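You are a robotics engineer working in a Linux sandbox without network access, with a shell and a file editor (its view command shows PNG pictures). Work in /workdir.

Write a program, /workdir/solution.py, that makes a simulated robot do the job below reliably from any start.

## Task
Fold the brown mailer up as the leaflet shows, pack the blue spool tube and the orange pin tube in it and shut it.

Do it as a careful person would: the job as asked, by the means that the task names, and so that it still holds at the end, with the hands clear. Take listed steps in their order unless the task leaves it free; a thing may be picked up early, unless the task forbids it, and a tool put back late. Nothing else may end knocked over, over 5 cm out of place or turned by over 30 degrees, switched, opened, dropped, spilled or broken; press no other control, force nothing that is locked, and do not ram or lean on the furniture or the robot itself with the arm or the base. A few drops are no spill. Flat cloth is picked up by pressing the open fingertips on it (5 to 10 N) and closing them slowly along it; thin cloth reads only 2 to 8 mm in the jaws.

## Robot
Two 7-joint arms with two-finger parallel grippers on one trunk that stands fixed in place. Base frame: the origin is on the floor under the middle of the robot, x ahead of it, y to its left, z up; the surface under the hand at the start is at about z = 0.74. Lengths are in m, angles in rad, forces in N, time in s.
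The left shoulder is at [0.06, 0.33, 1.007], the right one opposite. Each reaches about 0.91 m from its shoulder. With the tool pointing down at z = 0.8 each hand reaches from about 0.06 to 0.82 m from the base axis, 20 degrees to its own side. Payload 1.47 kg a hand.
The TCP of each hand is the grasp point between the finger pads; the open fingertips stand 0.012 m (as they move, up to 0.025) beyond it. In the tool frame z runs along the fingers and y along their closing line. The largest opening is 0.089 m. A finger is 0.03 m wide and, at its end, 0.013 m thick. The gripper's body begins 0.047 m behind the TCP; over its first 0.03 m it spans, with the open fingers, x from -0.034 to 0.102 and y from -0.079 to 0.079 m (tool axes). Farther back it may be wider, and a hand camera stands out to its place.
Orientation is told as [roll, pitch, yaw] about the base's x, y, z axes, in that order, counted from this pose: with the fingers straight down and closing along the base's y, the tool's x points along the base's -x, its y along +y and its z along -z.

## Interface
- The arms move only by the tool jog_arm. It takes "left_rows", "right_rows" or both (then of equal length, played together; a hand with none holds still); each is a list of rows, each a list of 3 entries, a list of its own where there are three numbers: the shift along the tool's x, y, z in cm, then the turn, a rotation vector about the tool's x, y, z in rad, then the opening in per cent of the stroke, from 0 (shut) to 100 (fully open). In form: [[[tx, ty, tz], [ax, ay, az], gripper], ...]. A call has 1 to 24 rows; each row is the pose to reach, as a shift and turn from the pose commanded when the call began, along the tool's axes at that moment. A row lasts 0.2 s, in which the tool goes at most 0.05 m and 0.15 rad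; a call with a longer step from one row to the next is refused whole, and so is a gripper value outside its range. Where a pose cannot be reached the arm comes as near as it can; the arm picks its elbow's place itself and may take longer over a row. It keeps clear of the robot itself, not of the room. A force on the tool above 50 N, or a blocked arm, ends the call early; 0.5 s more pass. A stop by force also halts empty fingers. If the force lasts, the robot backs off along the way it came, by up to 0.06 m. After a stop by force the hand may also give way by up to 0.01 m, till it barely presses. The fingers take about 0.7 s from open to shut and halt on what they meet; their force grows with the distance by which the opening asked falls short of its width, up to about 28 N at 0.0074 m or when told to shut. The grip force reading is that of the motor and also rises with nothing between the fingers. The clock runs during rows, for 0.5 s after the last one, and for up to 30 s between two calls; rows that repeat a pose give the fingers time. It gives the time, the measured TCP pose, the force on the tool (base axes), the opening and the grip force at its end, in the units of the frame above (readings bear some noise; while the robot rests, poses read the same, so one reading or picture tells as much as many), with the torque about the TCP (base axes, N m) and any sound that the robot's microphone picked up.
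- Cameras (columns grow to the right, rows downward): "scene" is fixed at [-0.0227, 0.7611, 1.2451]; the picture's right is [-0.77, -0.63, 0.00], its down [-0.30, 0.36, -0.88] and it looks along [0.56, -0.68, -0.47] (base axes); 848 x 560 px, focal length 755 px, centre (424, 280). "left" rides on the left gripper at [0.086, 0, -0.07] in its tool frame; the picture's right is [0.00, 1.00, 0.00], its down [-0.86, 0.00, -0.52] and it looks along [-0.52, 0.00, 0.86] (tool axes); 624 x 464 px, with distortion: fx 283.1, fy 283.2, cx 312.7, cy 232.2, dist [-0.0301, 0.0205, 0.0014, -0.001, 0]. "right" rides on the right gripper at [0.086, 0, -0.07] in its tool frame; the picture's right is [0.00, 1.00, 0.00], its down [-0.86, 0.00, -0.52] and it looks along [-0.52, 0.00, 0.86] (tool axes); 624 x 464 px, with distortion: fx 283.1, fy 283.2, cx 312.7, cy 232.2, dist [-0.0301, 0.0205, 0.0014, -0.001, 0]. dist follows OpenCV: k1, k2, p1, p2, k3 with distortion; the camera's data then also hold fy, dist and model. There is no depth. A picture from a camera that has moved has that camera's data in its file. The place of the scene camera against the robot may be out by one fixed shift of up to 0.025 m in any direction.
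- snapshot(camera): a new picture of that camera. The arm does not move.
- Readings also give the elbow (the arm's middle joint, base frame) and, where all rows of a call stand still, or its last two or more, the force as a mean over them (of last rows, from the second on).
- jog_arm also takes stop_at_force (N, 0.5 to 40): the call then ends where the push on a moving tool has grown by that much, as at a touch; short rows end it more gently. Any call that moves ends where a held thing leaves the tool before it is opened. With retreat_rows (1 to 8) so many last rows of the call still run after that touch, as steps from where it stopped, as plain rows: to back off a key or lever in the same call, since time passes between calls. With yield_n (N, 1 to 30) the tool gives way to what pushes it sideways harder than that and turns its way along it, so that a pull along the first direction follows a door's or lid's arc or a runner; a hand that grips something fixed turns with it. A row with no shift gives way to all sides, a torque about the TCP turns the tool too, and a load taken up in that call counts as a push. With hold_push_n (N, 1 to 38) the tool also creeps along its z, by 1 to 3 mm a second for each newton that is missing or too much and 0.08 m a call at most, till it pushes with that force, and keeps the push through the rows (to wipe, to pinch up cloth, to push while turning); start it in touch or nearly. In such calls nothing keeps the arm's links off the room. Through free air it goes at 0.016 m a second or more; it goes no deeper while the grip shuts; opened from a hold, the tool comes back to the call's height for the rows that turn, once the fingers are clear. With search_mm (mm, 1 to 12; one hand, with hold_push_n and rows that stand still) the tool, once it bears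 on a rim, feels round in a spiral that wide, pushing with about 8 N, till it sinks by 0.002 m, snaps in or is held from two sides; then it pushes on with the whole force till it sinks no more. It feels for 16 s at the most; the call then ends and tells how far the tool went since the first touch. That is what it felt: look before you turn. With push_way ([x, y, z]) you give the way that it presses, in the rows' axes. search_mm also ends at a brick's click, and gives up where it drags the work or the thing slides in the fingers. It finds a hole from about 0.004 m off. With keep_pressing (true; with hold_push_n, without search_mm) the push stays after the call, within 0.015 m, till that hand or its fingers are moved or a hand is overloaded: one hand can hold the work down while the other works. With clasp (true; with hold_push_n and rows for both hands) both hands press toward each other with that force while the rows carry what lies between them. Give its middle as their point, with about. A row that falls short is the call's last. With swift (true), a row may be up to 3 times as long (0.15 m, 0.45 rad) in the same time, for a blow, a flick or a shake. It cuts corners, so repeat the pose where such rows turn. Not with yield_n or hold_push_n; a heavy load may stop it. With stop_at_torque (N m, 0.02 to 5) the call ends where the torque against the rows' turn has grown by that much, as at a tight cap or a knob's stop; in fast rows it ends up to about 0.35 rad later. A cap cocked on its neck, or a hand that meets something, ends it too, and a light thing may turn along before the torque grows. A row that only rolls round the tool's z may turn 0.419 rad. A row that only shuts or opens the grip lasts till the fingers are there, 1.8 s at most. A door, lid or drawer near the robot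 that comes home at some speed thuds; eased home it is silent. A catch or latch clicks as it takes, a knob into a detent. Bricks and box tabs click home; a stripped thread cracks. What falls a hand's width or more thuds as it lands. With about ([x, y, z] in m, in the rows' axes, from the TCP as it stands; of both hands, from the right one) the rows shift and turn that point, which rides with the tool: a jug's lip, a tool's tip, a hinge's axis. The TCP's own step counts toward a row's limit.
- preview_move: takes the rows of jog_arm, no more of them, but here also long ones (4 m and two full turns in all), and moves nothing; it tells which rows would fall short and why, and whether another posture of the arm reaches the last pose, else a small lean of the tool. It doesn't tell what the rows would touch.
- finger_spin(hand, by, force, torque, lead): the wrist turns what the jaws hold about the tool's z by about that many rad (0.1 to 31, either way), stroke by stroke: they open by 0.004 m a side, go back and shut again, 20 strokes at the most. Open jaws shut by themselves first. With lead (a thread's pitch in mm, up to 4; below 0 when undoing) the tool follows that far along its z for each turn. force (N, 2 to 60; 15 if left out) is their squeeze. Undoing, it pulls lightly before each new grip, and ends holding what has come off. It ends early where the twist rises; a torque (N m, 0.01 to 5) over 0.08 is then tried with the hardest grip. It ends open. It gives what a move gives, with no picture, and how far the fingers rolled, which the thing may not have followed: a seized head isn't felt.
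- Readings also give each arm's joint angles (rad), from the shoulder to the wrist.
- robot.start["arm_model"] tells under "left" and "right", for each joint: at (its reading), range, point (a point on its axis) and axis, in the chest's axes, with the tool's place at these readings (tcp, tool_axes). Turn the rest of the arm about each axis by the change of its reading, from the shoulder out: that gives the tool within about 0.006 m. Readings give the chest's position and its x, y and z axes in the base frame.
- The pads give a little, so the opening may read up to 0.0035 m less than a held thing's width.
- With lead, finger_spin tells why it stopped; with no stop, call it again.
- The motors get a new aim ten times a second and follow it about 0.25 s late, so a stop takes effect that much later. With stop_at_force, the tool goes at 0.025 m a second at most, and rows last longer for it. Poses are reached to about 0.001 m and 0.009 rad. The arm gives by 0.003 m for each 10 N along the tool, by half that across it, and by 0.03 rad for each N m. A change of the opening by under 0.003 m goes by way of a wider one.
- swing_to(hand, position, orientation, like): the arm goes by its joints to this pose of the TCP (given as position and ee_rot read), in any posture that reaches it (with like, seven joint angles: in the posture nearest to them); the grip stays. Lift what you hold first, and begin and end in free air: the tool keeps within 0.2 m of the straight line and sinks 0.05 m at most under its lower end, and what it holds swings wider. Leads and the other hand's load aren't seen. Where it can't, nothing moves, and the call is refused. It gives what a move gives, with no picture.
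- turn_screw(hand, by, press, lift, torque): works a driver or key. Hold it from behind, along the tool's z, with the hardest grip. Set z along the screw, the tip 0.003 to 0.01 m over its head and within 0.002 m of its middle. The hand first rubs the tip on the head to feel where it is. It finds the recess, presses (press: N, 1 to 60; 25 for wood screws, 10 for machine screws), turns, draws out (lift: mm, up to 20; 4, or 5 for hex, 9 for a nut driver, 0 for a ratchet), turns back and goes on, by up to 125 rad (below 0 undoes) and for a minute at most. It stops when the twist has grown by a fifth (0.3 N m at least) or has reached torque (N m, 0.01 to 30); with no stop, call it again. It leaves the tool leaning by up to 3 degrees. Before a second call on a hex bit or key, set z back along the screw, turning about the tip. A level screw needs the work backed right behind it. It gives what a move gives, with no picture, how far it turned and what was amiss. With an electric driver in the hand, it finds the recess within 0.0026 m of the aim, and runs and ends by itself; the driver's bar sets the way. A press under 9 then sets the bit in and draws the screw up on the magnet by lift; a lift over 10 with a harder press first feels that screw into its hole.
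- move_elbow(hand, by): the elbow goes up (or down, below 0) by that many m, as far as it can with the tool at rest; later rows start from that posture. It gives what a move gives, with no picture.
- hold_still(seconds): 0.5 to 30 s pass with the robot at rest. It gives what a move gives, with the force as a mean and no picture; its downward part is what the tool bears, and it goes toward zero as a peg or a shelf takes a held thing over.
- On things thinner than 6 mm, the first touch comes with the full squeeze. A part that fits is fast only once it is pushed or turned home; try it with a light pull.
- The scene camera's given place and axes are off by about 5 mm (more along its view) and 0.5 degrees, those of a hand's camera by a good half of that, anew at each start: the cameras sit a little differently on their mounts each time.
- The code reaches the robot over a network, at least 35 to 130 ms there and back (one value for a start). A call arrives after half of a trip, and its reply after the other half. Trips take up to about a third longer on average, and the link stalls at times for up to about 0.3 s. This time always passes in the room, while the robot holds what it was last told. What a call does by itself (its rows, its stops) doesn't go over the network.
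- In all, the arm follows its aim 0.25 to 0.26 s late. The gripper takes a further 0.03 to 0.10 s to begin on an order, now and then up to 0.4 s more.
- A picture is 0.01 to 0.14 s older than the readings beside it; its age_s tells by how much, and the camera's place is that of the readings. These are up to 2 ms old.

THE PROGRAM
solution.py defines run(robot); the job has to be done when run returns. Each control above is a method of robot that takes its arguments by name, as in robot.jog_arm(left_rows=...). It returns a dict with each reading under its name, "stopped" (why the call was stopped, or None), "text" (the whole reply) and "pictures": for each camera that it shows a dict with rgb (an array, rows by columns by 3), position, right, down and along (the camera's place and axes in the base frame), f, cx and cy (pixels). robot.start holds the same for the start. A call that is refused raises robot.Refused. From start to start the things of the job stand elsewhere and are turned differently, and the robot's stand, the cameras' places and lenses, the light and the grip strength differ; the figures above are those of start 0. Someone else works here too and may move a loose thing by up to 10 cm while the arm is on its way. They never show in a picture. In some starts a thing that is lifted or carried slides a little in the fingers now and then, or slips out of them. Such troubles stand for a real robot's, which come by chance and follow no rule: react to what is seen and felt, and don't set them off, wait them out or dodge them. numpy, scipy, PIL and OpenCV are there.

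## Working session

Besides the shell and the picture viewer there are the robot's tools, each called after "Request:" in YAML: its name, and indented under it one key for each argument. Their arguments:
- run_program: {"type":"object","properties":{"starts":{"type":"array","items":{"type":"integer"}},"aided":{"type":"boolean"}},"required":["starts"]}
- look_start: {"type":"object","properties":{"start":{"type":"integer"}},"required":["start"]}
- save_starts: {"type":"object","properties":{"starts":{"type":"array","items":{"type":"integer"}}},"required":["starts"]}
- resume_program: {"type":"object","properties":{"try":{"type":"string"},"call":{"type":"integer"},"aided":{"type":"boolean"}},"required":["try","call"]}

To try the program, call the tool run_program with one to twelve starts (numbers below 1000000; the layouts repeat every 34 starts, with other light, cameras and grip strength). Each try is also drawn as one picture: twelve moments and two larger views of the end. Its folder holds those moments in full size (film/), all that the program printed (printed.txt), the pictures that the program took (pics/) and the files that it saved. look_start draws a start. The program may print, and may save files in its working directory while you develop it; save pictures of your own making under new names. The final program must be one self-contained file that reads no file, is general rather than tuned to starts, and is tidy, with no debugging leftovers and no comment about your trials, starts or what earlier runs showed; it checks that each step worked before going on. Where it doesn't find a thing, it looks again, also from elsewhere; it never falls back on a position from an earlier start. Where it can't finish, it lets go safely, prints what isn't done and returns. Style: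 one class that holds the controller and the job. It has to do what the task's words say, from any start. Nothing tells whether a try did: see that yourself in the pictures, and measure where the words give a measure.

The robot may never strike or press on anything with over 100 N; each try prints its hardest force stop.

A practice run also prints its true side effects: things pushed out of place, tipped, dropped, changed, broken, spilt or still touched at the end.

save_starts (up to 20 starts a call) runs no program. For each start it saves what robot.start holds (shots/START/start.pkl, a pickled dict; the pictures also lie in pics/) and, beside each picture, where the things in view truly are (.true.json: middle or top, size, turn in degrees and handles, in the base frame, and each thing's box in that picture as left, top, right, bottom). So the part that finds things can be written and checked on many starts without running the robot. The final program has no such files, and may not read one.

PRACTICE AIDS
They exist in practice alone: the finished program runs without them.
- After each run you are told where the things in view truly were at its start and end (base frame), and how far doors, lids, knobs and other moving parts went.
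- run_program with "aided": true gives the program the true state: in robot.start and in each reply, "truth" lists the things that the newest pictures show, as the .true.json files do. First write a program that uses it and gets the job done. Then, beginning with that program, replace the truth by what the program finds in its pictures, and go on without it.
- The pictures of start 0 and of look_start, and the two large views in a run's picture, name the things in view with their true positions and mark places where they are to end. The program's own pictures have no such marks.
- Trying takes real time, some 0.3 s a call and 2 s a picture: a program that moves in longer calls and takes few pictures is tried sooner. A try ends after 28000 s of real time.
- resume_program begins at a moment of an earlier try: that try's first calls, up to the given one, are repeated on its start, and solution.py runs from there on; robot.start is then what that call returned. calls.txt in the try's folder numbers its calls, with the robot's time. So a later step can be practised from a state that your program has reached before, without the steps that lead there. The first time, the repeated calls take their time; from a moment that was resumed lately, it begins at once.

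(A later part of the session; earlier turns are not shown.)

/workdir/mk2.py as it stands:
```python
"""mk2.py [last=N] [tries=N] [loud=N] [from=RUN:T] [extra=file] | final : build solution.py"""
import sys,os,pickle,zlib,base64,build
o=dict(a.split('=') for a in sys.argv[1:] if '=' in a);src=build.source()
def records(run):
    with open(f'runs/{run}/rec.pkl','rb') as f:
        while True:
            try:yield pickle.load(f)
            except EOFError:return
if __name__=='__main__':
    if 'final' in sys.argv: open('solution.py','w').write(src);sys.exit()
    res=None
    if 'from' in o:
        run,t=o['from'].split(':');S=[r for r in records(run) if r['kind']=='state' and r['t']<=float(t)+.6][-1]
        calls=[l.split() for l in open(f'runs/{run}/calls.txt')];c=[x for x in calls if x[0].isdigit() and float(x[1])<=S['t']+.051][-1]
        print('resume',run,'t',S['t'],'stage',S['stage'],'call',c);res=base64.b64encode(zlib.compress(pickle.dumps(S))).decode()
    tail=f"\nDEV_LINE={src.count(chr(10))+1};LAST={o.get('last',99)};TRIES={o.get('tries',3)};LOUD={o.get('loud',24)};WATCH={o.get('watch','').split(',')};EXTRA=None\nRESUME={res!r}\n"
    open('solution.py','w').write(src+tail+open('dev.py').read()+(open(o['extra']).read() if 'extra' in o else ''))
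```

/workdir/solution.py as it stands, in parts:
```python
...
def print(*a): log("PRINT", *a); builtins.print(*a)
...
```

```bash
cd /workdir; cat src/f_fold.py
```

```text
    # The front and back walls

    def on_floor(self, angle):
        """The shut fingers on the floor, when that is turned up by angle about the back wall's crease."""
        point = vec(-15, 51.5, HALF) + turn_x(-angle) @ vec(0, -33, HALF)
        return touching(point, turn_x(-angle) @ UP, (0, 0.45 * angle), 90)

    def crease_back(self):
        """Hold the back wall down, lift the floor by its overhanging end, then press the floor flat again."""
        def lift(angle, bite=0):
            return hook(51.5, 161.4, angle, np.interp(angle, (15, 50), (14, 28)), bite)

        if self.holder:
            self.holder = None
            self.back_off(self.worker)
        if not self.at_home(2):
            self.lay_out()
        hold = touching((15, 88, 3), UP, (0, 22), 90)
        self.reach(assist=moved(lift(0), 30, -12, 120))
        self.reach(raised(hold, 90))
        self.move([raised(hold, 40), raised(hold, 8)], [moved(lift(0), 0, -12, 50), moved(lift(0), 0, -12)], hold=1)
        self.move(raised(hold, -6), speed=6, hold=3)
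        self.bear_down(self.worker, 18)
        self.move(assist=lift(0, 3), speed=6, hold=1)
        self.move(assist=[lift(angle, 3) for angle in (5, 10, 15, 20, 30, 40, 50, 62, 75, 88, 100)], speed=20, hold=1)
        self.wait(4.5)
        self.move(assist=[lift(angle) for angle in (85, 70, 55, 42)] + [moved(lift(42), y=-35)])
        self.move([raised(hold, 15), moved(self.on_floor(48), 0, 6, 6)], moved(lift(42), y=-55))
        self.move([self.on_floor(angle) for angle in (48, 36, 24, 12, 0)], speed=8)
        self.move(raised(self.on_floor(0), -7), pose((70, -115, 140), (0, -20), 270), speed=12, hold=1)
        self.holder = self.worker

    def fold_front(self):
        """Hook the front wall from under the table's edge and bend it well over, so that it springs back upright."""
        def lift(angle, depth=14, bite=0):
            over = max(0, angle - 90)
            return hook(-51.5, 58.4, angle, depth, bite, 38 + 0.15 * over, 27 + 0.22 * over)

        if not self.holder:
            self.reach(raised(self.on_floor(0), 130))
            self.move(raised(self.on_floor(0), 10), speed=20, hold=1)
            self.move(raised(self.on_floor(0), -5), speed=6, hold=3)
            self.holder = self.worker
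        self.bear_down(self.worker, 14)
        start = max(0, self.fold("front") - 4)
        self.reach(assist=moved(lift(start), 30, -15, 110))
        self.move(assist=[moved(lift(start), 0, -15, 50), moved(lift(start), 0, -12)], hold=1)
        self.move(assist=lift(start, bite=5), speed=6, hold=1)
        self.move(assist=[lift(a, bite=6 - a / 10) for a in (10, 20, 30, 45, 60) if a > start]
                  + [lift(a, 12) for a in (75, 90, 105, 120, 135, 144)], speed=12, hold=2)
        self.wait(8)
        self.move(assist=[lift(120), lift(95), lift(78), moved(lift(78), 0, -10, 10), moved(lift(78), 80, -10, 65)])

    def fold_back(self):
        """Hold a side panel down and push the back wall, with the lid on it, up and well over."""
        def push(angle, radius, depth=0, x=15, lean=8):
            return mirrored_in_y(hook(-51.5, radius, angle, depth, 0, x, lean))

        def lift(angle, depth=56):
            return push(angle, 210.5, depth, -35 + 0.7 * (angle - 44), -4 + 0.23 * max(0, angle - 62))

        start = self.fold("back") + 2
        hold = touching((170, -5, 3), UP, (15, 0), 0)
        behind = moved(lift(start, 52), y=14)
        above = raised(behind, 78) - vec(0, 0, 0, 0, 8, 0, 0)
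        if self.holder:
            self.holder = None
            self.move([raised(self.pose_of(self.worker), 110), pose((-35, 120, 185), (0, -10), 90), above])
        else:
            self.reach(moved(above, -150))
            self.move(above)
        self.reach(assist=pose((170, -15, 110), (15, 0), 0))
        self.move(behind, raised(hold, 8), hold=1)
        self.move(assist=raised(hold, -6), speed=6, hold=3)
        self.bear_down(self.helper, 15)
        self.move([lift(a) for a in (start, 52, 62, 74, 80, 90, 100, 114) if a >= start], speed=25, hold=1)
        self.move([push(117, 120), push(120, 70)], speed=15, hold=1)
        self.move([push(a, 70) for a in (128, 136, 146, 156)], speed=8, hold=2)
        self.wait(8)
        away = moved(push(92, 150), 0, 30, 10)
        self.move([push(140, 70), push(125, 70), push(112, 80), push(108, 150), push(92, 150), away])
        self.move([moved(away, -90, 0, 30), pose((-215, 60, 170), (0, 0), 90)], raised(hold, 110))
        for side in HANDS:
            self.state[self.panel(f"{side} back ear") + 2] = -13

    def raise_walls(self):
        self.move(*(opened(self.pose_of(hand), 0) for hand in HANDS))
        self.crease("back", self.crease_back, 46, 25, "right")
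        self.crease("front", self.fold_front, 82, 74, "right")
        self.crease("back", self.fold_back, 90, 85, *HANDS)

    def pinching(self):
        return 1 < self.gap(self.helper) < 7

    def hold_front(self):
        """Pinch the front wall with the helping hand and bear down on it; higher up once the box is full."""
        x, z, lean = (30, 36, 5) if min(self.fold(f"{side} outer") for side in HANDS) > 70 else (45, 16, 12)

        def grip(gap=0, y=0):
            return pose((x, y - 51.5, z), (lean, 0), 0, gap)

        def step():
            wide = grip(36, -np.clip(45 * cos(self.fold("front")), -5, 9))
            self.reach(assist=moved(wide, 70, -10, 125 - z))
            self.move(assist=[moved(wide, 15, 0, 90 - z), moved(wide, 13, 0, 75 - z), wide], speed=25, hold=1)
            self.move(assist=[grip(20, -1), grip()], speed=5, hold=3)
            if not self.pinching():
                raise Setback("the fingers missed the wall")
            self.move(assist=raised(grip(), -4), speed=6, hold=2)
            self.holder = self.helper

        self.achieve("the front wall cannot be gripped", lambda: self.holder, step,
                     lambda: self.look(self.worker, guesses=({"front": 90}, {})))

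    def release_front(self):
        loose = opened(raised(self.pose_of(self.helper), 4), 24)
        self.move(assist=[opened(loose, 0), loose], hold=2)
        over = moved(loose, 0.2 * (78 - loose[2]), 0, 78 - loose[2])
        self.move(assist=[over, pose((130, -70, 115), (5, 0), 0, 24), pose((200, -50, 140), (5, 0), 0)], speed=30)
        self.holder = None

    def slide_to(self, place):
        """Slide the mailer by its held front wall, unless it stands about there."""
        if (abs(self.state[:3] - place) < (25, 15, 6)).all():
            return
        aside, grip = self.pose_of(self.worker), self.pose_of(self.helper)
        self.move(assist=raised(grip, 6))
        self.state[:3] = place
        self.move(aside, raised(grip, 6), speed=12, turn_rate=2.5)
        self.move(assist=grip, speed=6, hold=1)
        self.look(self.worker)

    # The ears

    def back_ear(self, angle, height, radius, wall=85):
        """A point on the outer face of the back ear, and the normal there."""
        axes = turn_x(wall) @ turn_y(angle)
        return vec(-85, 51.5, HALF) + axes @ vec(-radius, height, -HALF), -axes[:, 2]

    def crease_back_ear(self):
        """Break the back ear's crease from behind, low down, so that the wall does not go with it."""
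        def push(angle):
            def at(*values):
                return np.interp(angle, (0, 30, 55, 90, 125), values)

            lean, spin = (at(-36, -42, -36, -40, -44), at(24, 4, -8, -17, -17)), at(186, 212, 205, 180, 180)
            if angle > 40:
                return touching(*self.back_ear(angle, at(0, 0, 16, 23, 26), at(0, 0, 42, 37, 37), at(0, 0, 90, 86, 86)),
                                lean, spin)
            point = self.back_ear(angle, at(17, 16, 16, 0, 0), 43, at(85, 88, 88, 0, 0))[0]
            return pose(point, lean, spin, contact=(FINGER, -12.7, -5))

        behind = moved(push(0), y=12 - 43 * sin(min(0, self.fold("back ear"))))
        self.reach(pose((-230, 20, 130), (-10, 0), 170))
        self.move([moved(behind, -45, 0, 60), moved(behind, -25, 0, 5), behind], hold=1)
        self.move([push(a) for a in (0, 10, 20, 30, 40, 55, 70, 85, 100, 116)], speed=12, hold=12)
        self.move([push(a) for a in (100, 80, 62)] + [moved(push(62), -30, 0, 30), pose((-200, -10, 125), (-5, 0), 180)])

    def press_back_ear(self):
        """Bend the back ear far over with an upright finger, so that it stays square."""
        def push(angle):
            return touching(*self.back_ear(angle, 13, 27), (1, np.interp(angle, (60, 120), (-26, -21))), -75)

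        start = np.clip(self.fold("back ear") + 4, 50, 80)
        before = moved(push(start), -8, -4)
        self.reach(pose((-170, -10, 110), (0, -10), -75))
        self.move([moved(before, -5, -25, 60), before], hold=1)
        self.move([push(a) for a in (start + 8, 90, 110, 130, 145, 158)], speed=12, hold=6)
        self.wait(5)
        self.move([push(130), push(105), push(85), moved(push(85), -10), moved(push(85), -12, -25, 60),
                   pose((-170, -15, 115), (-5, -10), -60)])

    def square_back(self):
        """Push the back wall by the lid's wing until it is upright, yet leaves the side panel room to pass the wing."""
        def wall():
            return self.fold("back") + max(0, self.fold("lid"))

        def push(y):
            return pose((-122, y, 112), (-22, 0), 0)

        def step():
            start, end = (108, 62) if wall() < 90 else (10, 43)
            self.reach(pose((-190, 10, 120), (-15, 0), 0))
            self.move([moved(push(start), -68, 0, 8), push(start)])
            self.move(push(end), speed=15, hold=3)
            self.move([push((start + end) / 2), moved(push(start), -78, 0, 8), pose((-200, 0, 130), (-15, 0), 0)])

        self.achieve(None, lambda: self.fold("back") >= 85 and wall() < 92.5, step,
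                     lambda: self.look(self.worker, guesses=({"back": 88},)), 2)

    def fold_front_ear(self):
        def push(angle):
            axes = turn_z(-angle)
            return touching(vec(-85, -52, 34) + axes @ vec(-30, -HALF, 0), -axes[:, 1],
                            (-14, np.interp(angle, (20, 90), (0, -15))), 175)

        start = np.clip(self.fold("front ear") - 5, 0, 70)
        before = moved(push(start), -14 * sin(start), -14 * cos(start))
        self.reach(pose((-190, -30, 115), (-10, 0), 175))
        self.move([raised(before, 50), before], hold=1)
        self.move([push(a) for a in (start, 20, 40, 60, 80, 100, 120, 140, 158) if a >= start], speed=15, hold=16)
        self.move([push(a) for a in (135, 110, 85, 70)] + [moved(push(70), -20, -10, 45),
                                                          pose((-190, -30, 115), (-10, 0), 175)])

    # The side walls

    def lift_side(self):
        """Roll the blank on its far side, get a finger under the side panel and crease it."""
        def lift(angle, depth, bite=0):
            axes = turn_y(angle)
            end = vec(-88.3, -22, HALF) + axes @ vec(bite - 123.3, 0, -HALF)
            way = vec(-sin(35), 0, cos(35)) if angle < 55 else -axes[:, 0]
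            return pose(end - depth * way, (-35, 0), 0, contact=(FINGER, 0, 0))

        down = self.pose_of(self.helper)
        level = raised(down, 4)
        roll, pivot = (7.5, 88) if self.fold(f"{self.helper} outer") > 45 else (5.3, 212)
        rolled = np.r_[vec(pivot, 0, 0) + turn_y(roll) @ (level[:3] - (pivot, 0, 0)), level[3] + roll, level[4:]]
        under = raised(lift(0, 15, 4), 33)
        self.reach(pose((-220, -10, 110), (-20, 0), 0))
        self.move([moved(under, -20, 10, 50), moved(under, -25)], [level, rolled], hold=1)
        try:
            self.move(under, speed=8, hold=1)
            self.move([lift(25, 15, 5), lift(35, 15, 5), lift(40, 17, 5)], [(level + rolled) / 2, level, down],
                      speed=8, hold=4)
        except Setback:
            self.move(assist=down, speed=8)
            raise
        self.move([lift(a, 20, 3) for a in (50, 60, 75, 85, 96)], speed=20, hold=10)
        self.move([lift(a, 20) for a in (70, 50, 42)] + [moved(lift(42, 20), -14), moved(lift(42, 20), -16, 0, 70)])

    def roll_side(self):
        """Stand the outer wall up, roll the inner wall over the ears and squeeze it until its tab clicks in."""
        def behind_end(outer, top, depth=16):
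            def along(angle):
                return vec(-cos(angle), 0, sin(angle))

            total = outer + top
            normal = vec(-sin(total), 0, -cos(total))
            spin, gap = np.interp(total, (46, 90, 180), (-52, -62, -82)), np.interp(top, (30, 90), (30, 62))
            end = vec(-88.3, -4, HALF) + 59 * along(outer) + 6.7 * along(outer + top / 2) + 57.6 * along(total)
            if total < 90:
                finger = touching(end + HALF * normal - depth * UP, vec(-1, 0, 0), (0, 0), spin)
            else:
                finger = touching(end + HALF * normal - depth * along(total), normal, (0, 0), spin)
            return opened(moved(finger, gap / 2 * sin(spin), -gap / 2 * cos(spin)), gap)

        def jaws(z, gap, outside=-89.5):
            return pose((outside + gap / 2, -8, z), (0, 0), -90, gap)

        start = np.clip(self.fold("outer"), 35, 58)
        before = moved(behind_end(start, 0, 24), -18)
        self.reach(moved(before, 0, 0, 70))
        self.move([moved(before, -5, 0, 30), before])
        self.move([behind_end(start, 0, 24), behind_end(60, 0, 21), behind_end(75, 0, 18), behind_end(90, 0)],
                  speed=20, hold=3)
        self.move([behind_end(91, top) for top in (15, 30, 45, 60, 75, 90)], speed=10, hold=5)
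        self.move([jaws(44, 54, -93), jaws(27, 43)], speed=8, hold=3)
        self.move([jaws(19, 32), jaws(18, 26)], speed=4, hold=3)
        self.move([jaws(19, 18), jaws(20, 10), opened(jaws(20, 10), 0)], speed=3, hold=4)
        self.move(opened(jaws(20, 10), 5.5), hold=4)
        self.move([opened(jaws(z, 10), 5.5) for z in (10, 5)], speed=4, hold=4)
        self.move([opened(jaws(16, 10), 5.5), opened(jaws(16, 10), 24), opened(jaws(76, 10), 24)])
        top = pose((-84, -8, 62), (0, 0), -90)
        self.move([raised(top, 14), raised(top, 8)], hold=2)
        self.move(raised(top, -8), speed=3, hold=3)
        self.move([raised(top, 20), moved(top, -80, 0, 60)])

    def build_side(self, side):
        """Fold in both ears of one side and lock its double wall over them."""
        self.side = side
        self.hold_front()
        self.slide_to(self.stand)
        self.crease("back ear", self.crease_back_ear, 65, 42)
        self.crease("back ear", self.press_back_ear, 91, 78)
        self.square_back()
        self.crease("front ear", self.fold_front_ear, 91, 78)
        self.crease("outer", self.lift_side, 46, 30)
        self.square_back()
        shapes = [dict(zip(("outer", "top", "inner"), angles)) for angles in ((90, 90, 90), (51, 54, 40), (48, 0, 0))]
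        self.achieve(f"the {side} wall does not lock", lambda: self.fold("outer") > 78, self.roll_side,
                     lambda: self.look(self.worker, guesses=shapes))
        for name in ("outer", "top", "inner", "front ear", "back ear"):
            self.state[self.panel(name) + 2] = 90
        if side == "right":
            self.stand = vec(-20, max(490, self.edge + 100), 0)
            self.slide_to(self.stand)
        self.release_front()
        self.look(*HANDS)

    # The lid

    def fold_wing(self):
        """Bend a wing of the upright lid far over, so that it stays square."""
        def push(angle):
            def at(*values):
                return np.interp(angle, (0, 30, 60, 90, 130, 165), values)

            axes = turn_z(angle)
            point = vec(-77, 51.5, 60.6 + at(47, 47, 50, 51, 51, 50)) + axes @ vec(-at(45, 45, 40, 38, 38, 38), HALF, 0)
            lean, spin = (at(-28, -34, -36, -40, -45, -45), at(18, 4, -6, -12, -18, -24)), at(186, 210, 200, 185, 180, 180)
            if angle <= 30:
                return pose(point, lean, spin, contact=(FINGER, -12.7, -5))
            return touching(point, axes[:, 1], lean, spin)

        behind = moved(push(0), y=14)
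        self.reach(pose((-200, 40, 150), (-15, 0), 180))
        self.move([moved(behind, -50, 0, 10), behind], hold=1)
        self.move([push(a) for a in (0, 10, 20, 30, 45, 60, 75, 90, 110, 130, 145, 160)], speed=12, hold=4)
        self.wait(5)
        self.move([push(135), push(110), push(88), moved(push(88), -60, 0, 30), pose((-200, 0, 160), (-10, 0), 180)])

    def crease_flap(self):
        """Pinch the tuck flap from the side and turn it forward: far enough to go in, but still springy."""
        lid = turn_x(self.fold("back") + self.fold("lid") - 90)

        def pinch(angle, gap=0, x=-54):
            point = vec(x, 51.5, 60.6) + lid @ (99.4 * UP + turn_x(angle) @ (31 * UP))
            return pose_from_axes(point, lid @ turn_x(angle) @ turn_y(-75) @ TOOL_DOWN, gap, 180 - 0.85 * angle)

        start = max(0, self.fold("flap"))
        self.reach(raised(pinch(start, x=-135), 15))
        self.move([pinch(start, 30, -110), pinch(start, 30)], hold=1)
        self.move([pinch(start, 15), pinch(start)], speed=5, hold=3)
        self.move([pinch(a) for a in (start, 15, 30, 45, 60, 75, 90, 108) if a >= start], turn_rate=4, hold=8)
        self.move([pinch(85), pinch(62), pinch(62, 24), pinch(62, 24, -135), pinch(62, 0, -165)])

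    def prepare_lid(self, side):
        self.side = side
        self.outlook = pose((-170, 0, 285), (-33, 0), 180)
        self.hold_front()
        self.slide_to(self.stand)
        if side == "left":
            self.crease("flap", self.crease_flap, 58, 48)
        self.crease("wing", self.fold_wing, 92, 80)
        self.release_front()
        self.look(*HANDS)

    def steady_box(self, press):
        """Bear down on the side wall with the helping hand, at the pose press."""
        self.reach(assist=moved(press, 80, 0, 70))
        self.move(assist=[moved(press, 10, 0, 30), raised(press, 5)], hold=1)
        self.move(assist=raised(press, -6), speed=5, hold=3)
        self.bear_down(self.helper, 18)

    def on_flap(self, lid, flap, radius=39):
        """Open jaws with the front finger on the flap, radius from its crease, and the rear one on the lid."""
        tilt = lid + flap - 90
        lean = (-12, np.interp(tilt, (-55, -5, 48, 85), (14, 4, -12, -19)))
        axes, normal, lid_normal = tool_axes(lean, 180), turn_x(tilt) @ UP, turn_x(lid - 90) @ UP
        inner = normal @ axes[:, 1] > 0
        point = (LID_HINGE + turn_x(lid) @ (99.4 * UP) + turn_x(tilt) @ vec(0, -radius - 7 * inner, HALF)
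                 + normal * FINGER * abs(normal @ axes[:, 0]) + 7 * inner * axes[:, 1])
        gap = 56
        if lid > 10:
            gap = (lid_normal @ (LID_HINGE - point) + np.interp(lid, (52, 62), (2, 0))
                   + FINGER * abs(lid_normal @ axes[:, 0])) / (lid_normal @ axes[:, 1])
        return pose(point, lean, 180, gap, (0, -gap / 2, 0))

    def ease(self, way, speed, limit=12):
        """Move the lid on by a way of poses, unless it binds."""
        self.move(way, speed=speed, hold=3)
        if np.linalg.norm(self.force(self.worker)) > limit:
            raise Setback("the lid binds")

    def press_lid(self, start, radius):
        """Push the lid home with the rear finger, radius from its hinge, and keep it there for a while."""
        def on_lid(lid):
            lean = (-12, np.interp(lid, (75, 82, 90, 94), (-15, -8, -2, 0)))
            lift = HALF + FINGER * abs(turn_x(lid - 90) @ UP @ tool_axes(lean, 180)[:, 0])
            return pose(LID_HINGE + turn_x(lid) @ vec(0, lift, radius), lean, 180, 52, (0, 26, 0))

        if self.pose_of(self.worker)[2] > 125:
            self.move([raised(on_lid(start), 50), raised(on_lid(start), 10)], hold=1)
        self.ease([on_lid(lid) for lid in (start, 82, 90, 94, 97) if lid >= start], 4, 20)
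        self.wait(6)
        self.move(raised(on_lid(90), 30), speed=8)

    def tuck_flap(self, lid, flap):
        """Turn the lid down with open jaws: the front finger folds the flap in while the rear one drives the lid."""
        above = self.on_flap(lid, flap)
        self.move([pose((-60, 40, 260), (-10, 0), 180), raised(above, 45), raised(above, 10)], hold=1)
        self.ease([above] + [self.on_flap(lid + 2, a) for a in (70, 80, 92, 106) if a > flap], 8)
        if lid < 48:
            self.ease([self.on_flap(a, 108) for a in (15, 28, 40, 50) if a > lid + 2], 8)
        self.ease(self.on_flap(55, 114, 37), 6)
        self.ease([self.on_flap(59, 114, 36), self.on_flap(63, 114, 34)], 6, 16)
        last = self.on_flap(74, 103, 18)
        self.ease([self.on_flap(68, 111, 27), last], 6, 16)
        self.press_lid(75, np.linalg.norm((last[:3] + tcp(last)[1][:, 1] * last[6] / 2 - LID_HINGE)[1:]))

    def close_lid(self):
        lid = self.fold("back") + self.fold("lid") - 90
        self.steady_box(pose((97, -8, 65), (20, 0), 0, 40))
        self.reach(pose((-170, 30, 240), (-10, 0), 180))
        try:
            if lid > 66:
                self.press_lid(lid, 70)
            else:
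                self.tuck_flap(lid, self.fold("flap"))
        finally:
            loose = opened(raised(self.pose_of(self.worker), 10), OPEN)
            self.move([loose, pose((10, 0, 225), (-12, 0), 180, OPEN)], speed=20)
        self.move(pose((-170, 0, 240), (-20, 0), 180),
                  [raised(self.pose_of(self.helper), 40), pose((190, 0, 200), (10, 0), 0, 40)])

    def shut(self):
        """Shut the lid. Only from low down does a lid that stands just ajar show against the room."""
        def check():
            self.look(*HANDS, guesses=[{"lid": lid, "flap": flap} for lid, flap in shapes])
            if self.fold("lid") > 70:
                self.reach(pose((-190, 0, 135), (-45, 0), 180))
                self.track([self.view(self.worker)], [{"lid": lid} for lid in (91, 85, 78)])
                self.reach(self.outlook)

        self.side = "left"
        shapes = ((91, 88), (75, 102), (53, 65), (25, 55), (12, 52), (0, 50))
        self.achieve("the lid does not stay shut", lambda: self.fold("back") + self.fold("lid") > 175.5,
                     self.close_lid, check, 4)

    # The job

    def stages(self):
        return [("find the things", self.survey),
                ("lay out the blank", self.lay_out),
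                ("raise the front and back walls", self.raise_walls),
                ("lock the left wall", lambda: self.build_side("left")),
                ("lock the right wall", lambda: self.build_side("right")),
                ("pack the blue spool tube", lambda: self.pack(BLUE)),
                ("pack the orange pin tube", lambda: self.pack(BLUE, ORANGE)),
                ("fold the right wing", lambda: self.prepare_lid("right")),
                ("fold the left wing and the flap", lambda: self.prepare_lid("left")),
                ("shut the lid", self.shut)]

    def run(self):
        stages = self.stages()
        for index, (_, stage) in enumerate(stages):
            try:
                stage()
            except (Unfinished, Setback, self.robot.Refused) as trouble:
                self.back_off(*HANDS)
                print(f"Stopped: {trouble}. Not done: {', '.join(name for name, _ in stages[index:])}.")
                return
        print("The mailer is folded, packed and shut.")


def run(robot):
    MailerJob(robot).run()
```

```bash
cd /workdir; python3 mk2.py final; wc -l solution.py; python3 -c "import solution; print('ok')"; python3 -m pyflakes solution.py 2>&1 | head; awk 'length>125' solution.py | wc -l; grep -n "open(\|truth\|print(" solution.py; md5sum solution.py; cp solution.py final_079.py
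```

```text
1756 solution.py
ok
python3.13: No module named pyflakes
0
507:def footprint(*outlines):
515:def mailer_footprint(state):
517:    return footprint(*(origin + np.array(panel[3]) @ frame[:, :2].T
896:        self.clear = table | cells_showing(views, 0, 0) & grown(mailer_footprint(self.state), 10, 10)
899:            self.clear |= grown(footprint(tube_points(tube, place)), 25, 25)
933:    def flap_in_the_open(self):
936:        return self.clear[footprint(strip) > 0].mean() > 0.7
951:        cells = footprint(corners((-330, 330), (self.home[1] - self.stand[1] - 110, 135), (0,)) + self.stand)
956:                cells |= mailer_footprint(np.r_[between, self.state[3:]])
962:        return (grown(footprint(tube_points(tube, place)), 20, 20) & self.needed_room()).any()
1005:                if self.flap_in_the_open() or (abs(before - (self.sunk(), self.state[2])) < (4, 1.5)).all():
1750:                print(f"Stopped: {trouble}. Not done: {', '.join(name for name, _ in stages[index:])}.")
1752:        print("The mailer is folded, packed and shut.")
9d1491e4d03186e896ff6a424f5a8f75  solution.py
```

Request:
run_program:
  starts: [238,239,240,241,242,243,244,245,246,247,248,249]

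```text
start 238: the program ran to its end; ended at 993 s after 564 calls; force stops 2, the hardest at 50 N; side effects: none; picture: runs/080_start238/film.png
truly, at the start (base frame, m): brown mailer middle [0.441, 0.124, 0.742], turned -101.0 degrees; blue spool tube middle [0.382, 0.394, 0.753], turned 134.0 degrees; brown mailer inside top [0.445, 0.123, 0.743], turned -101.0 degrees; orange pin tube middle [0.481, -0.125, 0.753], turned 177.0 degrees; brown mailer left inner wall middle [0.478, 0.303, 0.742], turned to 0.2 degrees (shut 90.0, open 0.0); brown mailer right inner wall middle [0.405, -0.055, 0.742], turned to 0.1 degrees (shut 90.0, open 0.0); brown mailer left wall top middle [0.471, 0.272, 0.742], turned to -0.2 degrees (shut 90.0, open 0.0); brown mailer right wall top middle [0.411, -0.024, 0.742], turned to 0.1 degrees (shut 90.0, open 0.0); brown mailer right outer wall middle [0.418, 0.009, 0.742], turned to 0.3 degrees (shut 90.0, open 0.0); brown mailer right front ear middle [0.342, 0.035, 0.742], turned to 0.7 degrees (shut 90.0, open 0.0); brown mailer left outer wall middle [0.465, 0.24, 0.742], turned to -0.6 degrees (shut 90.0, open 0.0); brown mailer left front ear middle [0.385, 0.245, 0.742], turned to -0.0 degrees (shut 90.0, open 0.0); brown mailer right back ear middle [0.498, 0.003, 0.742], turned to 0.7 degrees (shut 90.0, open 0.0); brown mailer left back ear middle [0.54, 0.214, 0.742], turned to -0.0 degrees (shut 90.0, open 0.0); brown mailer right lid wing middle [0.579, -0.004, 0.742], turned to 0.5 degrees (shut 90.0, open 0.0); brown mailer front wall middle [0.362, 0.14, 0.742], turned to 0.1 degrees (shut 90.0, open 0.0)
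truly, at the end (base frame, m): brown mailer middle [0.486, 0.025, 0.741], turned -86.0 degrees; brown mailer left wall top middle [0.481, 0.11, 0.8], turned to 92.7 degrees (shut 90.0, open 0.0); brown mailer right wall top middle [0.492, -0.06, 0.8], turned to 92.8 degrees (shut 90.0, open 0.0); brown mailer left outer wall middle [0.481, 0.113, 0.771], turned to 89.5 degrees (shut 90.0, open 0.0); brown mailer right lid wing middle [0.492, -0.051, 0.777], turned to 93.1 degrees (shut 90.0, open 0.0); brown mailer right outer wall middle [0.492, -0.064, 0.771], turned to 89.5 degrees (shut 90.0, open 0.0); brown mailer left inner wall middle [0.481, 0.106, 0.771], turned to 86.6 degrees (shut 90.0, open 0.0); brown mailer right inner wall middle [0.492, -0.056, 0.771], turned to 86.5 degrees (shut 90.0, open 0.0); brown mailer lid middle [0.487, 0.025, 0.798], turned to 91.3 degrees (shut 90.0, open 0.0); brown mailer back wall middle [0.537, 0.028, 0.771], turned to 91.3 degrees (shut 90.0, open 0.0); brown mailer front wall middle [0.434, 0.021, 0.771], turned to 89.0 degrees (shut 90.0, open 0.0); leaflet middle [0.776, 0.028, 0.873], turned -95.0 degrees
truly, parts that move: brown mailer left inner wall turns from 90 (shut) to 0 (open) degrees: 0.2 at the start, 0 to 109.4 on the way, 86.6 at the end; brown mailer right inner wall turns from 90 (shut) to 0 (open) degrees: 0.1 at the start, -0 to 109.6 on the way, 86.5 at the end; brown mailer left wall top turns from 90 (shut) to 0 (open) degrees: -0.2 at the start, -0.3 to 98.2 on the way, 92.7 at the end; brown mailer right wall top turns from 90 (shut) to 0 (open) degrees: 0.1 at the start, -0.4 to 99.2 on the way, 92.8 at the end; brown mailer right outer wall turns from 90 (shut) to 0 (open) degrees: 0.3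 at the start, -0.3 to 90.4 on the way, 89.5 at the end; brown mailer right front ear turns from 90 (shut) to 0 (open) degrees: 0.7 at the start, -7 to 159.4 on the way, 89.4 at the end; brown mailer left outer wall turns from 90 (shut) to 0 (open) degrees: -0.6 at the start, -0.6 to 90.4 on the way, 89.5 at the end; brown mailer left front ear turns from 90 (shut) to 0 (open) degrees: -0 at the start, -7 to 161 on the way, 89.4 at the end
The mailer is folded, packed and shut.

start 239: the program ran to its end; ended at 790 s after 396 calls; force stops 0; side effects: none; picture: runs/080_start239/film.png
truly, at the start (base frame, m): brown mailer middle [0.478, 0.058, 0.741], turned -120.0 degrees; blue spool tube middle [0.525, 0.263, 0.753], turned -127.0 degrees; brown mailer inside top [0.482, 0.056, 0.743], turned -120.0 degrees; orange pin tube middle [0.496, -0.29, 0.753], turned -79.0 degrees; brown mailer left inner wall middle [0.57, 0.216, 0.741], turned to -0.0 degrees (shut 90.0, open 0.0); brown mailer right inner wall middle [0.386, -0.1, 0.741], turned to -0.0 degrees (shut 90.0, open 0.0); brown mailer left wall top middle [0.554, 0.188, 0.741], turned to -0.0 degrees (shut 90.0, open 0.0); brown mailer right wall top middle [0.402, -0.072, 0.741], turned to -0.0 degrees (shut 90.0, open 0.0); brown mailer right back ear middle [0.493, -0.075, 0.741], turned to 0.0 degrees (shut 90.0, open 0.0); brown mailer right outer wall middle [0.419, -0.044, 0.741], turned to -0.0 degrees (shut 90.0, open 0.0); brown mailer left front ear middle [0.464, 0.191, 0.741], turned to -0.0 degrees (shut 90.0, open 0.0); brown mailer left outer wall middle [0.538, 0.16, 0.741], turned to -0.0 degrees (shut 90.0, open 0.0); brown mailer right lid wing middle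 [0.567, -0.108, 0.741], turned to 0.0 degrees (shut 90.0, open 0.0); brown mailer right front ear middle [0.355, 0.005, 0.741], turned to -0.0 degrees (shut 90.0, open 0.0); brown mailer back wall middle [0.548, 0.017, 0.741], turned to -0.0 degrees (shut 90.0, open 0.0); brown mailer left back ear middle [0.601, 0.111, 0.741], turned to 0.0 degrees (shut 90.0, open 0.0)
truly, at the end (base frame, m): brown mailer middle [0.487, 0.021, 0.741], turned -90.0 degrees; brown mailer right wall top middle [0.487, -0.064, 0.8], turned to 93.2 degrees (shut 90.0, open 0.0); brown mailer left wall top middle [0.487, 0.106, 0.8], turned to 90.4 degrees (shut 90.0, open 0.0); brown mailer right lid wing middle [0.488, -0.055, 0.777], turned to 91.6 degrees (shut 90.0, open 0.0); brown mailer right outer wall middle [0.487, -0.067, 0.771], turned to 89.5 degrees (shut 90.0, open 0.0); brown mailer left outer wall middle [0.487, 0.11, 0.771], turned to 89.5 degrees (shut 90.0, open 0.0); brown mailer right inner wall middle [0.487, -0.06, 0.771], turned to 86.1 degrees (shut 90.0, open 0.0); brown mailer left inner wall middle [0.487, 0.102, 0.772], turned to 88.9 degrees (shut 90.0, open 0.0); brown mailer lid middle [0.487, 0.021, 0.798], turned to 91.4 degrees (shut 90.0, open 0.0); brown mailer front wall middle [0.435, 0.021, 0.771], turned to 89.1 degrees (shut 90.0, open 0.0); brown mailer back wall middle [0.538, 0.021, 0.771], turned to 91.3 degrees (shut 90.0, open 0.0)
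truly, parts that move: brown mailer left inner wall turns from 90 (shut) to 0 (open) degrees: -0 at the start, -0 to 108.9 on the way, 88.9 at the end; brown mailer right inner wall turns from 90 (shut) to 0 (open) degrees: -0 at the start, -0 to 109.1 on the way, 86.1 at the end; brown mailer left wall top turns from 90 (shut) to 0 (open) degrees: -0 at the start, -0.2 to 99.3 on the way, 90.4 at the end; brown mailer right wall top turns from 90 (shut) to 0 (open) degrees: -0 at the start, -0.4 to 99.1 on the way, 93.2 at the end; brown mailer right back ear turns from 90 (shut) to 0 (open) degrees: 0 at the start, -37.7 to 159.2 on the way, 89.5 at the end; brown mailer right outer wall turns from 90 (shut) to 0 (open) degrees: -0 at the start, -0 to 90.5 on the way, 89.5 at the end; brown mailer left front ear turns from 90 (shut) to 0 (open) degrees: -0 at the start, -5.6 to 160 on the way, 89.4 at the end; brown mailer left outer wall turns from 90 (shut) to 0 (open) degrees: -0 at the start, -0.5 to 90.4 on the way, 89.5 at the end
The mailer is folded, packed and shut.

start 240: the program ran to its end; ended at 783 s after 412 calls; force stops 0; side effects: none; picture: runs/080_start240/film.png
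truly, at the start (base frame, m): brown mailer middle [0.578, 0.021, 0.741], turned -50.0 degrees; blue spool tube middle [0.564, 0.268, 0.753], turned 165.0 degrees; brown mailer inside top [0.581, 0.024, 0.743], turned -50.0 degrees; orange pin tube middle [0.512, -0.318, 0.753], turned 107.0 degrees; brown mailer left inner wall middle [0.46, 0.161, 0.741], turned to -0.0 degrees (shut 90.0, open 0.0); brown mailer left wall top middle [0.481, 0.137, 0.741], turned to -0.0 degrees (shut 90.0, open 0.0); brown mailer left outer wall middle [0.502, 0.111, 0.741], turned to -0.0 degrees (shut 90.0, open 0.0); brown mailer left front ear middle [0.448, 0.052, 0.741], turned to -0.0 degrees (shut 90.0, open 0.0); brown mailer right front ear middle [0.586, -0.112, 0.741], turned to -0.0 degrees (shut 90.0, open 0.0); brown mailer left back ear middle [0.569, 0.155, 0.741], turned to 0.0 degrees (shut 90.0, open 0.0); brown mailer right inner wall middle [0.696, -0.119, 0.741], turned to -0.0 degrees (shut 90.0, open 0.0); brown mailer right wall top middle [0.675, -0.094, 0.741], turned to -0.0 degrees (shut 90.0, open 0.0); brown mailer front wall middle [0.516, -0.031, 0.741], turned to 0.0 degrees (shut 90.0, open 0.0); brown mailer left lid wing middle [0.637, 0.2, 0.741], turned to 0.0 degrees (shut 90.0, open 0.0); brown mailer right outer wall middle [0.654, -0.069, 0.741], turned to -0.0 degrees (shut 90.0, open 0.0); brown mailer back wall middle [0.64, 0.074, 0.741], turned to -0.0 degrees (shut 90.0, open 0.0)
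truly, at the end (base frame, m): brown mailer middle [0.5, 0.022, 0.741], turned -89.0 degrees; brown mailer right wall top middle [0.501, -0.063, 0.8], turned to 92.3 degrees (shut 90.0, open 0.0); brown mailer left wall top middle [0.498, 0.107, 0.8], turned to 93.1 degrees (shut 90.0, open 0.0); brown mailer right lid wing middle [0.502, -0.055, 0.777], turned to 90.5 degrees (shut 90.0, open 0.0); brown mailer left lid wing middle [0.5, 0.098, 0.777], turned to 92.7 degrees (shut 90.0, open 0.0); brown mailer right outer wall middle [0.501, -0.066, 0.771], turned to 89.5 degrees (shut 90.0, open 0.0); brown mailer left outer wall middle [0.498, 0.111, 0.771], turned to 89.5 degrees (shut 90.0, open 0.0); brown mailer right inner wall middle [0.501, -0.059, 0.771], turned to 87.0 degrees (shut 90.0, open 0.0); brown mailer left inner wall middle [0.498, 0.104, 0.771], turned to 86.2 degrees (shut 90.0, open 0.0); brown mailer lid middle [0.5, 0.022, 0.798], turned to 91.3 degrees (shut 90.0, open 0.0); brown mailer back wall middle [0.55, 0.023, 0.771], turned to 91.3 degrees (shut 90.0, open 0.0); brown mailer front wall middle [0.448, 0.021, 0.771], turned to 89.1 degrees (shut 90.0, open 0.0)
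truly, parts that move: brown mailer left inner wall turns from 90 (shut) to 0 (open) degrees: -0 at the start, -0 to 108.2 on the way, 86.2 at the end; brown mailer left wall top turns from 90 (shut) to 0 (open) degrees: -0 at the start, -0 to 98.9 on the way, 93.1 at the end; brown mailer left outer wall turns from 90 (shut) to 0 (open) degrees: -0 at the start, -0 to 90.4 on the way, 89.5 at the end; brown mailer left front ear turns from 90 (shut) to 0 (open) degrees: -0 at the start, -4.7 to 157.4 on the way, 89.4 at the end; brown mailer right front ear turns from 90 (shut) to 0 (open) degrees: -0 at the start, -4.7 to 158.8 on the way, 89.4 at the end; brown mailer left back ear turns from 90 (shut) to 0 (open) degrees: 0 at the start, -32.3 to 151 on the way, 89.5 at the end; brown mailer right inner wall turns from 90 (shut) to 0 (open) degrees: -0 at the start, -0 to 108.9 on the way, 87 at the end; brown mailer right wall top turns from 90 (shut) to 0 (open) degrees: -0 at the start, -0.4 to 99 on the way, 92.3 at the end
The mailer is folded, packed and shut.

start 241: the program ran to its end; ended at 750 s after 387 calls; force stops 0; side effects: none; picture: runs/080_start241/film.png
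truly, at the start (base frame, m): brown mailer middle [0.614, -0.039, 0.741], turned -122.0 degrees; blue spool tube middle [0.547, 0.287, 0.753], turned 88.0 degrees; brown mailer inside top [0.617, -0.041, 0.743], turned -122.0 degrees; orange pin tube middle [0.614, -0.266, 0.753], turned -28.0 degrees; brown mailer left front ear middle [0.603, 0.094, 0.741], turned to -0.0 degrees (shut 90.0, open 0.0); brown mailer left inner wall middle [0.71, 0.116, 0.741], turned to -0.0 degrees (shut 90.0, open 0.0); brown mailer left wall top middle [0.693, 0.089, 0.741], turned to -0.0 degrees (shut 90.0, open 0.0); brown mailer left outer wall middle [0.676, 0.061, 0.741], turned to -0.0 degrees (shut 90.0, open 0.0); brown mailer front wall middle [0.545, 0.003, 0.741], turned to 0.0 degrees (shut 90.0, open 0.0); brown mailer right inner wall middle [0.518, -0.194, 0.741], turned to -0.0 degrees (shut 90.0, open 0.0); brown mailer right front ear middle [0.49, -0.088, 0.741], turned to -0.0 degrees (shut 90.0, open 0.0); brown mailer right wall top middle [0.534, -0.167, 0.741], turned to -0.0 degrees (shut 90.0, open 0.0); brown mailer left back ear middle [0.738, 0.01, 0.741], turned to 0.0 degrees (shut 90.0, open 0.0); brown mailer right outer wall middle [0.552, -0.139, 0.741], turned to -0.0 degrees (shut 90.0, open 0.0); brown mailer right back ear middle [0.625, -0.172, 0.741], turned to 0.0 degrees (shut 90.0, open 0.0); brown mailer back wall middle [0.683, -0.082, 0.741], turned to -0.0 degrees (shut 90.0, open 0.0)
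truly, at the end (base frame, m): brown mailer middle [0.547, 0.022, 0.741], turned -91.0 degrees; brown mailer right wall top middle [0.544, -0.063, 0.8], turned to 92.7 degrees (shut 90.0, open 0.0); brown mailer left wall top middle [0.549, 0.107, 0.8], turned to 92.8 degrees (shut 90.0, open 0.0); brown mailer right lid wing middle [0.546, -0.054, 0.777], turned to 90.8 degrees (shut 90.0, open 0.0); brown mailer right outer wall middle [0.544, -0.066, 0.771], turned to 89.5 degrees (shut 90.0, open 0.0); brown mailer left outer wall middle [0.549, 0.111, 0.771], turned to 89.5 degrees (shut 90.0, open 0.0); brown mailer right inner wall middle [0.545, -0.059, 0.771], turned to 86.6 degrees (shut 90.0, open 0.0); brown mailer left inner wall middle [0.549, 0.104, 0.771], turned to 86.5 degrees (shut 90.0, open 0.0); brown mailer lid middle [0.547, 0.022, 0.798], turned to 91.4 degrees (shut 90.0, open 0.0); brown mailer front wall middle [0.495, 0.024, 0.771], turned to 89.0 degrees (shut 90.0, open 0.0); brown mailer back wall middle [0.597, 0.021, 0.771], turned to 91.3 degrees (shut 90.0, open 0.0)
truly, parts that move: brown mailer left front ear turns from 90 (shut) to 0 (open) degrees: -0 at the start, -4.3 to 162.8 on the way, 89.4 at the end; brown mailer left inner wall turns from 90 (shut) to 0 (open) degrees: -0 at the start, -0 to 109.8 on the way, 86.5 at the end; brown mailer left wall top turns from 90 (shut) to 0 (open) degrees: -0 at the start, -0 to 99.2 on the way, 92.8 at the end; brown mailer left outer wall turns from 90 (shut) to 0 (open) degrees: -0 at the start, -0.1 to 90.4 on the way, 89.5 at the end; brown mailer front wall turns from 90 (shut) to 0 (open) degrees: 0 at the start, 0 to 136.8 on the way, 89 at the end; brown mailer right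 inner wall turns from 90 (shut) to 0 (open) degrees: -0 at the start, -0 to 109.8 on the way, 86.6 at the end; brown mailer right front ear turns from 90 (shut) to 0 (open) degrees: -0 at the start, -4.3 to 161.4 on the way, 89.4 at the end; brown mailer right wall top turns from 90 (shut) to 0 (open) degrees: -0 at the start, -0.5 to 99.2 on the way, 92.7 at the end
The mailer is folded, packed and shut.

start 242: the program ran to its end; ended at 742 s after 386 calls; force stops 0; side effects: none; picture: runs/080_start242/film.png
truly, at the start (base frame, m): brown mailer middle [0.564, 0.262, 0.741], turned 161.0 degrees; blue spool tube middle [0.487, 0.524, 0.753], turned -145.0 degrees; brown mailer inside top [0.563, 0.258, 0.743], turned 161.0 degrees; orange pin tube middle [0.438, -0.202, 0.753], turned -101.0 degrees; brown mailer tuck flap middle [0.488, 0.039, 0.741], turned to -0.0 degrees (shut 90.0, open 0.0); brown mailer lid middle [0.512, 0.11, 0.741], turned to -0.0 degrees (shut 90.0, open 0.0); brown mailer right lid wing middle [0.419, 0.142, 0.741], turned to 0.0 degrees (shut 90.0, open 0.0); brown mailer left lid wing middle [0.605, 0.078, 0.741], turned to 0.0 degrees (shut 90.0, open 0.0); brown mailer back wall middle [0.538, 0.185, 0.741], turned to -0.0 degrees (shut 90.0, open 0.0); brown mailer right back ear middle [0.437, 0.222, 0.741], turned to 0.0 degrees (shut 90.0, open 0.0); brown mailer right front ear middle [0.488, 0.372, 0.741], turned to -0.0 degrees (shut 90.0, open 0.0); brown mailer left back ear middle [0.64, 0.152, 0.741], turned to 0.0 degrees (shut 90.0, open 0.0); brown mailer right inner wall middle [0.391, 0.321, 0.741], turned to -0.0 degrees (shut 90.0, open 0.0); brown mailer right wall top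 middle [0.421, 0.311, 0.741], turned to -0.0 degrees (shut 90.0, open 0.0); brown mailer right outer wall middle [0.452, 0.3, 0.741], turned to -0.0 degrees (shut 90.0, open 0.0); brown mailer front wall middle [0.59, 0.338, 0.741], turned to 0.0 degrees (shut 90.0, open 0.0)
truly, at the end (base frame, m): brown mailer middle [0.491, 0.021, 0.741], turned -89.0 degrees; brown mailer right wall top middle [0.492, -0.064, 0.8], turned to 89.3 degrees (shut 90.0, open 0.0); brown mailer left wall top middle [0.49, 0.106, 0.8], turned to 92.4 degrees (shut 90.0, open 0.0); brown mailer right lid wing middle [0.493, -0.055, 0.777], turned to 93.4 degrees (shut 90.0, open 0.0); brown mailer left outer wall middle [0.49, 0.109, 0.771], turned to 89.5 degrees (shut 90.0, open 0.0); brown mailer right outer wall middle [0.492, -0.068, 0.771], turned to 89.5 degrees (shut 90.0, open 0.0); brown mailer right inner wall middle [0.492, -0.06, 0.772], turned to 90.0 degrees (shut 90.0, open 0.0); brown mailer left inner wall middle [0.49, 0.102, 0.771], turned to 86.9 degrees (shut 90.0, open 0.0); brown mailer lid middle [0.491, 0.021, 0.798], turned to 91.4 degrees (shut 90.0, open 0.0); brown mailer back wall middle [0.542, 0.022, 0.771], turned to 91.3 degrees (shut 90.0, open 0.0); brown mailer front wall middle [0.439, 0.02, 0.771], turned to 89.0 degrees (shut 90.0, open 0.0)
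truly, parts that move: brown mailer tuck flap turns from 90 (shut) to 0 (open) degrees: -0 at the start, -0 to 113.6 on the way, 88.2 at the end; brown mailer lid turns from 90 (shut) to 0 (open) degrees: -0 at the start, -2.7 to 91.4 on the way, 91.4 at the end; brown mailer right lid wing turns from 90 (shut) to 0 (open) degrees: 0 at the start, -0.1 to 159.5 on the way, 93.4 at the end; brown mailer left lid wing turns from 90 (shut) to 0 (open) degrees: 0 at the start, 0 to 157.3 on the way, 91.7 at the end; brown mailer back wall turns from 90 (shut) to 0 (open) degrees: -0 at the start, -0.1 to 150.4 on the way, 91.3 at the end; brown mailer right back ear turns from 90 (shut) to 0 (open) degrees: 0 at the start, -36.2 to 156 on the way, 89.5 at the end; brown mailer right front ear turns from 90 (shut) to 0 (open) degrees: -0 at the start, -3.3 to 158 on the way, 89.5 at the end; brown mailer left back ear turns from 90 (shut) to 0 (open) degrees: 0 at the start, -36.2 to 152.1 on the way, 89.5 at the end
The mailer is folded, packed and shut.

start 243: the program ran to its end; ended at 756 s after 394 calls; force stops 0; side effects: none; picture: runs/080_start243/film.png
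truly, at the start (base frame, m): brown mailer middle [0.593, 0.072, 0.741], turned -49.0 degrees; blue spool tube middle [0.541, 0.472, 0.753], turned 179.0 degrees; brown mailer inside top [0.596, 0.074, 0.743], turned -49.0 degrees; orange pin tube middle [0.418, -0.264, 0.753], turned -50.0 degrees; brown mailer front wall middle [0.533, 0.018, 0.741], turned to 0.0 degrees (shut 90.0, open 0.0); brown mailer right front ear middle [0.605, -0.061, 0.741], turned to -0.0 degrees (shut 90.0, open 0.0); brown mailer left inner wall middle [0.473, 0.209, 0.741], turned to 0.0 degrees (shut 90.0, open 0.0); brown mailer left wall top middle [0.494, 0.185, 0.741], turned to 0.0 degrees (shut 90.0, open 0.0); brown mailer left outer wall middle [0.515, 0.16, 0.741], turned to -0.0 degrees (shut 90.0, open 0.0); brown mailer left front ear middle [0.463, 0.1, 0.741], turned to -0.0 degrees (shut 90.0, open 0.0); brown mailer left back ear middle [0.582, 0.205, 0.741], turned to 0.0 degrees (shut 90.0, open 0.0); brown mailer right outer wall middle [0.671, -0.017, 0.741], turned to -0.0 degrees (shut 90.0, open 0.0); brown mailer right wall top middle [0.693, -0.041, 0.741], turned to 0.0 degrees (shut 90.0, open 0.0); brown mailer right inner wall middle [0.714, -0.065, 0.741], turned to 0.0 degrees (shut 90.0, open 0.0); brown mailer left lid wing middle [0.649, 0.252, 0.741], turned to 0.0 degrees (shut 90.0, open 0.0); brown mailer back wall middle [0.654, 0.125, 0.741], turned to 0.0 degrees (shut 90.0, open 0.0)
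truly, at the end (base frame, m): brown mailer middle [0.49, 0.02, 0.741], turned -89.0 degrees; brown mailer right wall top middle [0.491, -0.065, 0.8], turned to 93.3 degrees (shut 90.0, open 0.0); brown mailer left wall top middle [0.49, 0.106, 0.8], turned to 92.9 degrees (shut 90.0, open 0.0); brown mailer right lid wing middle [0.492, -0.056, 0.777], turned to 91.1 degrees (shut 90.0, open 0.0); brown mailer right outer wall middle [0.491, -0.068, 0.771], turned to 89.5 degrees (shut 90.0, open 0.0); brown mailer left outer wall middle [0.49, 0.109, 0.771], turned to 89.5 degrees (shut 90.0, open 0.0); brown mailer right inner wall middle [0.491, -0.061, 0.771], turned to 86.0 degrees (shut 90.0, open 0.0); brown mailer left inner wall middle [0.49, 0.102, 0.771], turned to 86.3 degrees (shut 90.0, open 0.0); brown mailer lid middle [0.491, 0.02, 0.798], turned to 91.3 degrees (shut 90.0, open 0.0); brown mailer back wall middle [0.541, 0.021, 0.771], turned to 91.3 degrees (shut 90.0, open 0.0); brown mailer front wall middle [0.438, 0.02, 0.771], turned to 88.2 degrees (shut 90.0, open 0.0)
truly, parts that move: brown mailer front wall turns from 90 (shut) to 0 (open) degrees: 0 at the start, -0.1 to 138.5 on the way, 88.2 at the end; brown mailer right front ear turns from 90 (shut) to 0 (open) degrees: -0 at the start, -7.7 to 156.6 on the way, 89.4 at the end; brown mailer left inner wall turns from 90 (shut) to 0 (open) degrees: 0 at the start, 0 to 109.2 on the way, 86.3 at the end; brown mailer left wall top turns from 90 (shut) to 0 (open) degrees: 0 at the start, 0 to 98.2 on the way, 92.9 at the end; brown mailer left outer wall turns from 90 (shut) to 0 (open) degrees: -0 at the start, -0.1 to 90.4 on the way, 89.5 at the end; brown mailer left front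 ear turns from 90 (shut) to 0 (open) degrees: -0 at the start, -7.7 to 158.7 on the way, 89.4 at the end; brown mailer left back ear turns from 90 (shut) to 0 (open) degrees: 0 at the start, -32.4 to 152.4 on the way, 89.5 at the end; brown mailer right outer wall turns from 90 (shut) to 0 (open) degrees: -0 at the start, -0 to 90.4 on the way, 89.5 at the end
The mailer is folded, packed and shut.

start 244: the program ran to its end; ended at 737 s after 372 calls; force stops 0; side effects: none; picture: runs/080_start244/film.png
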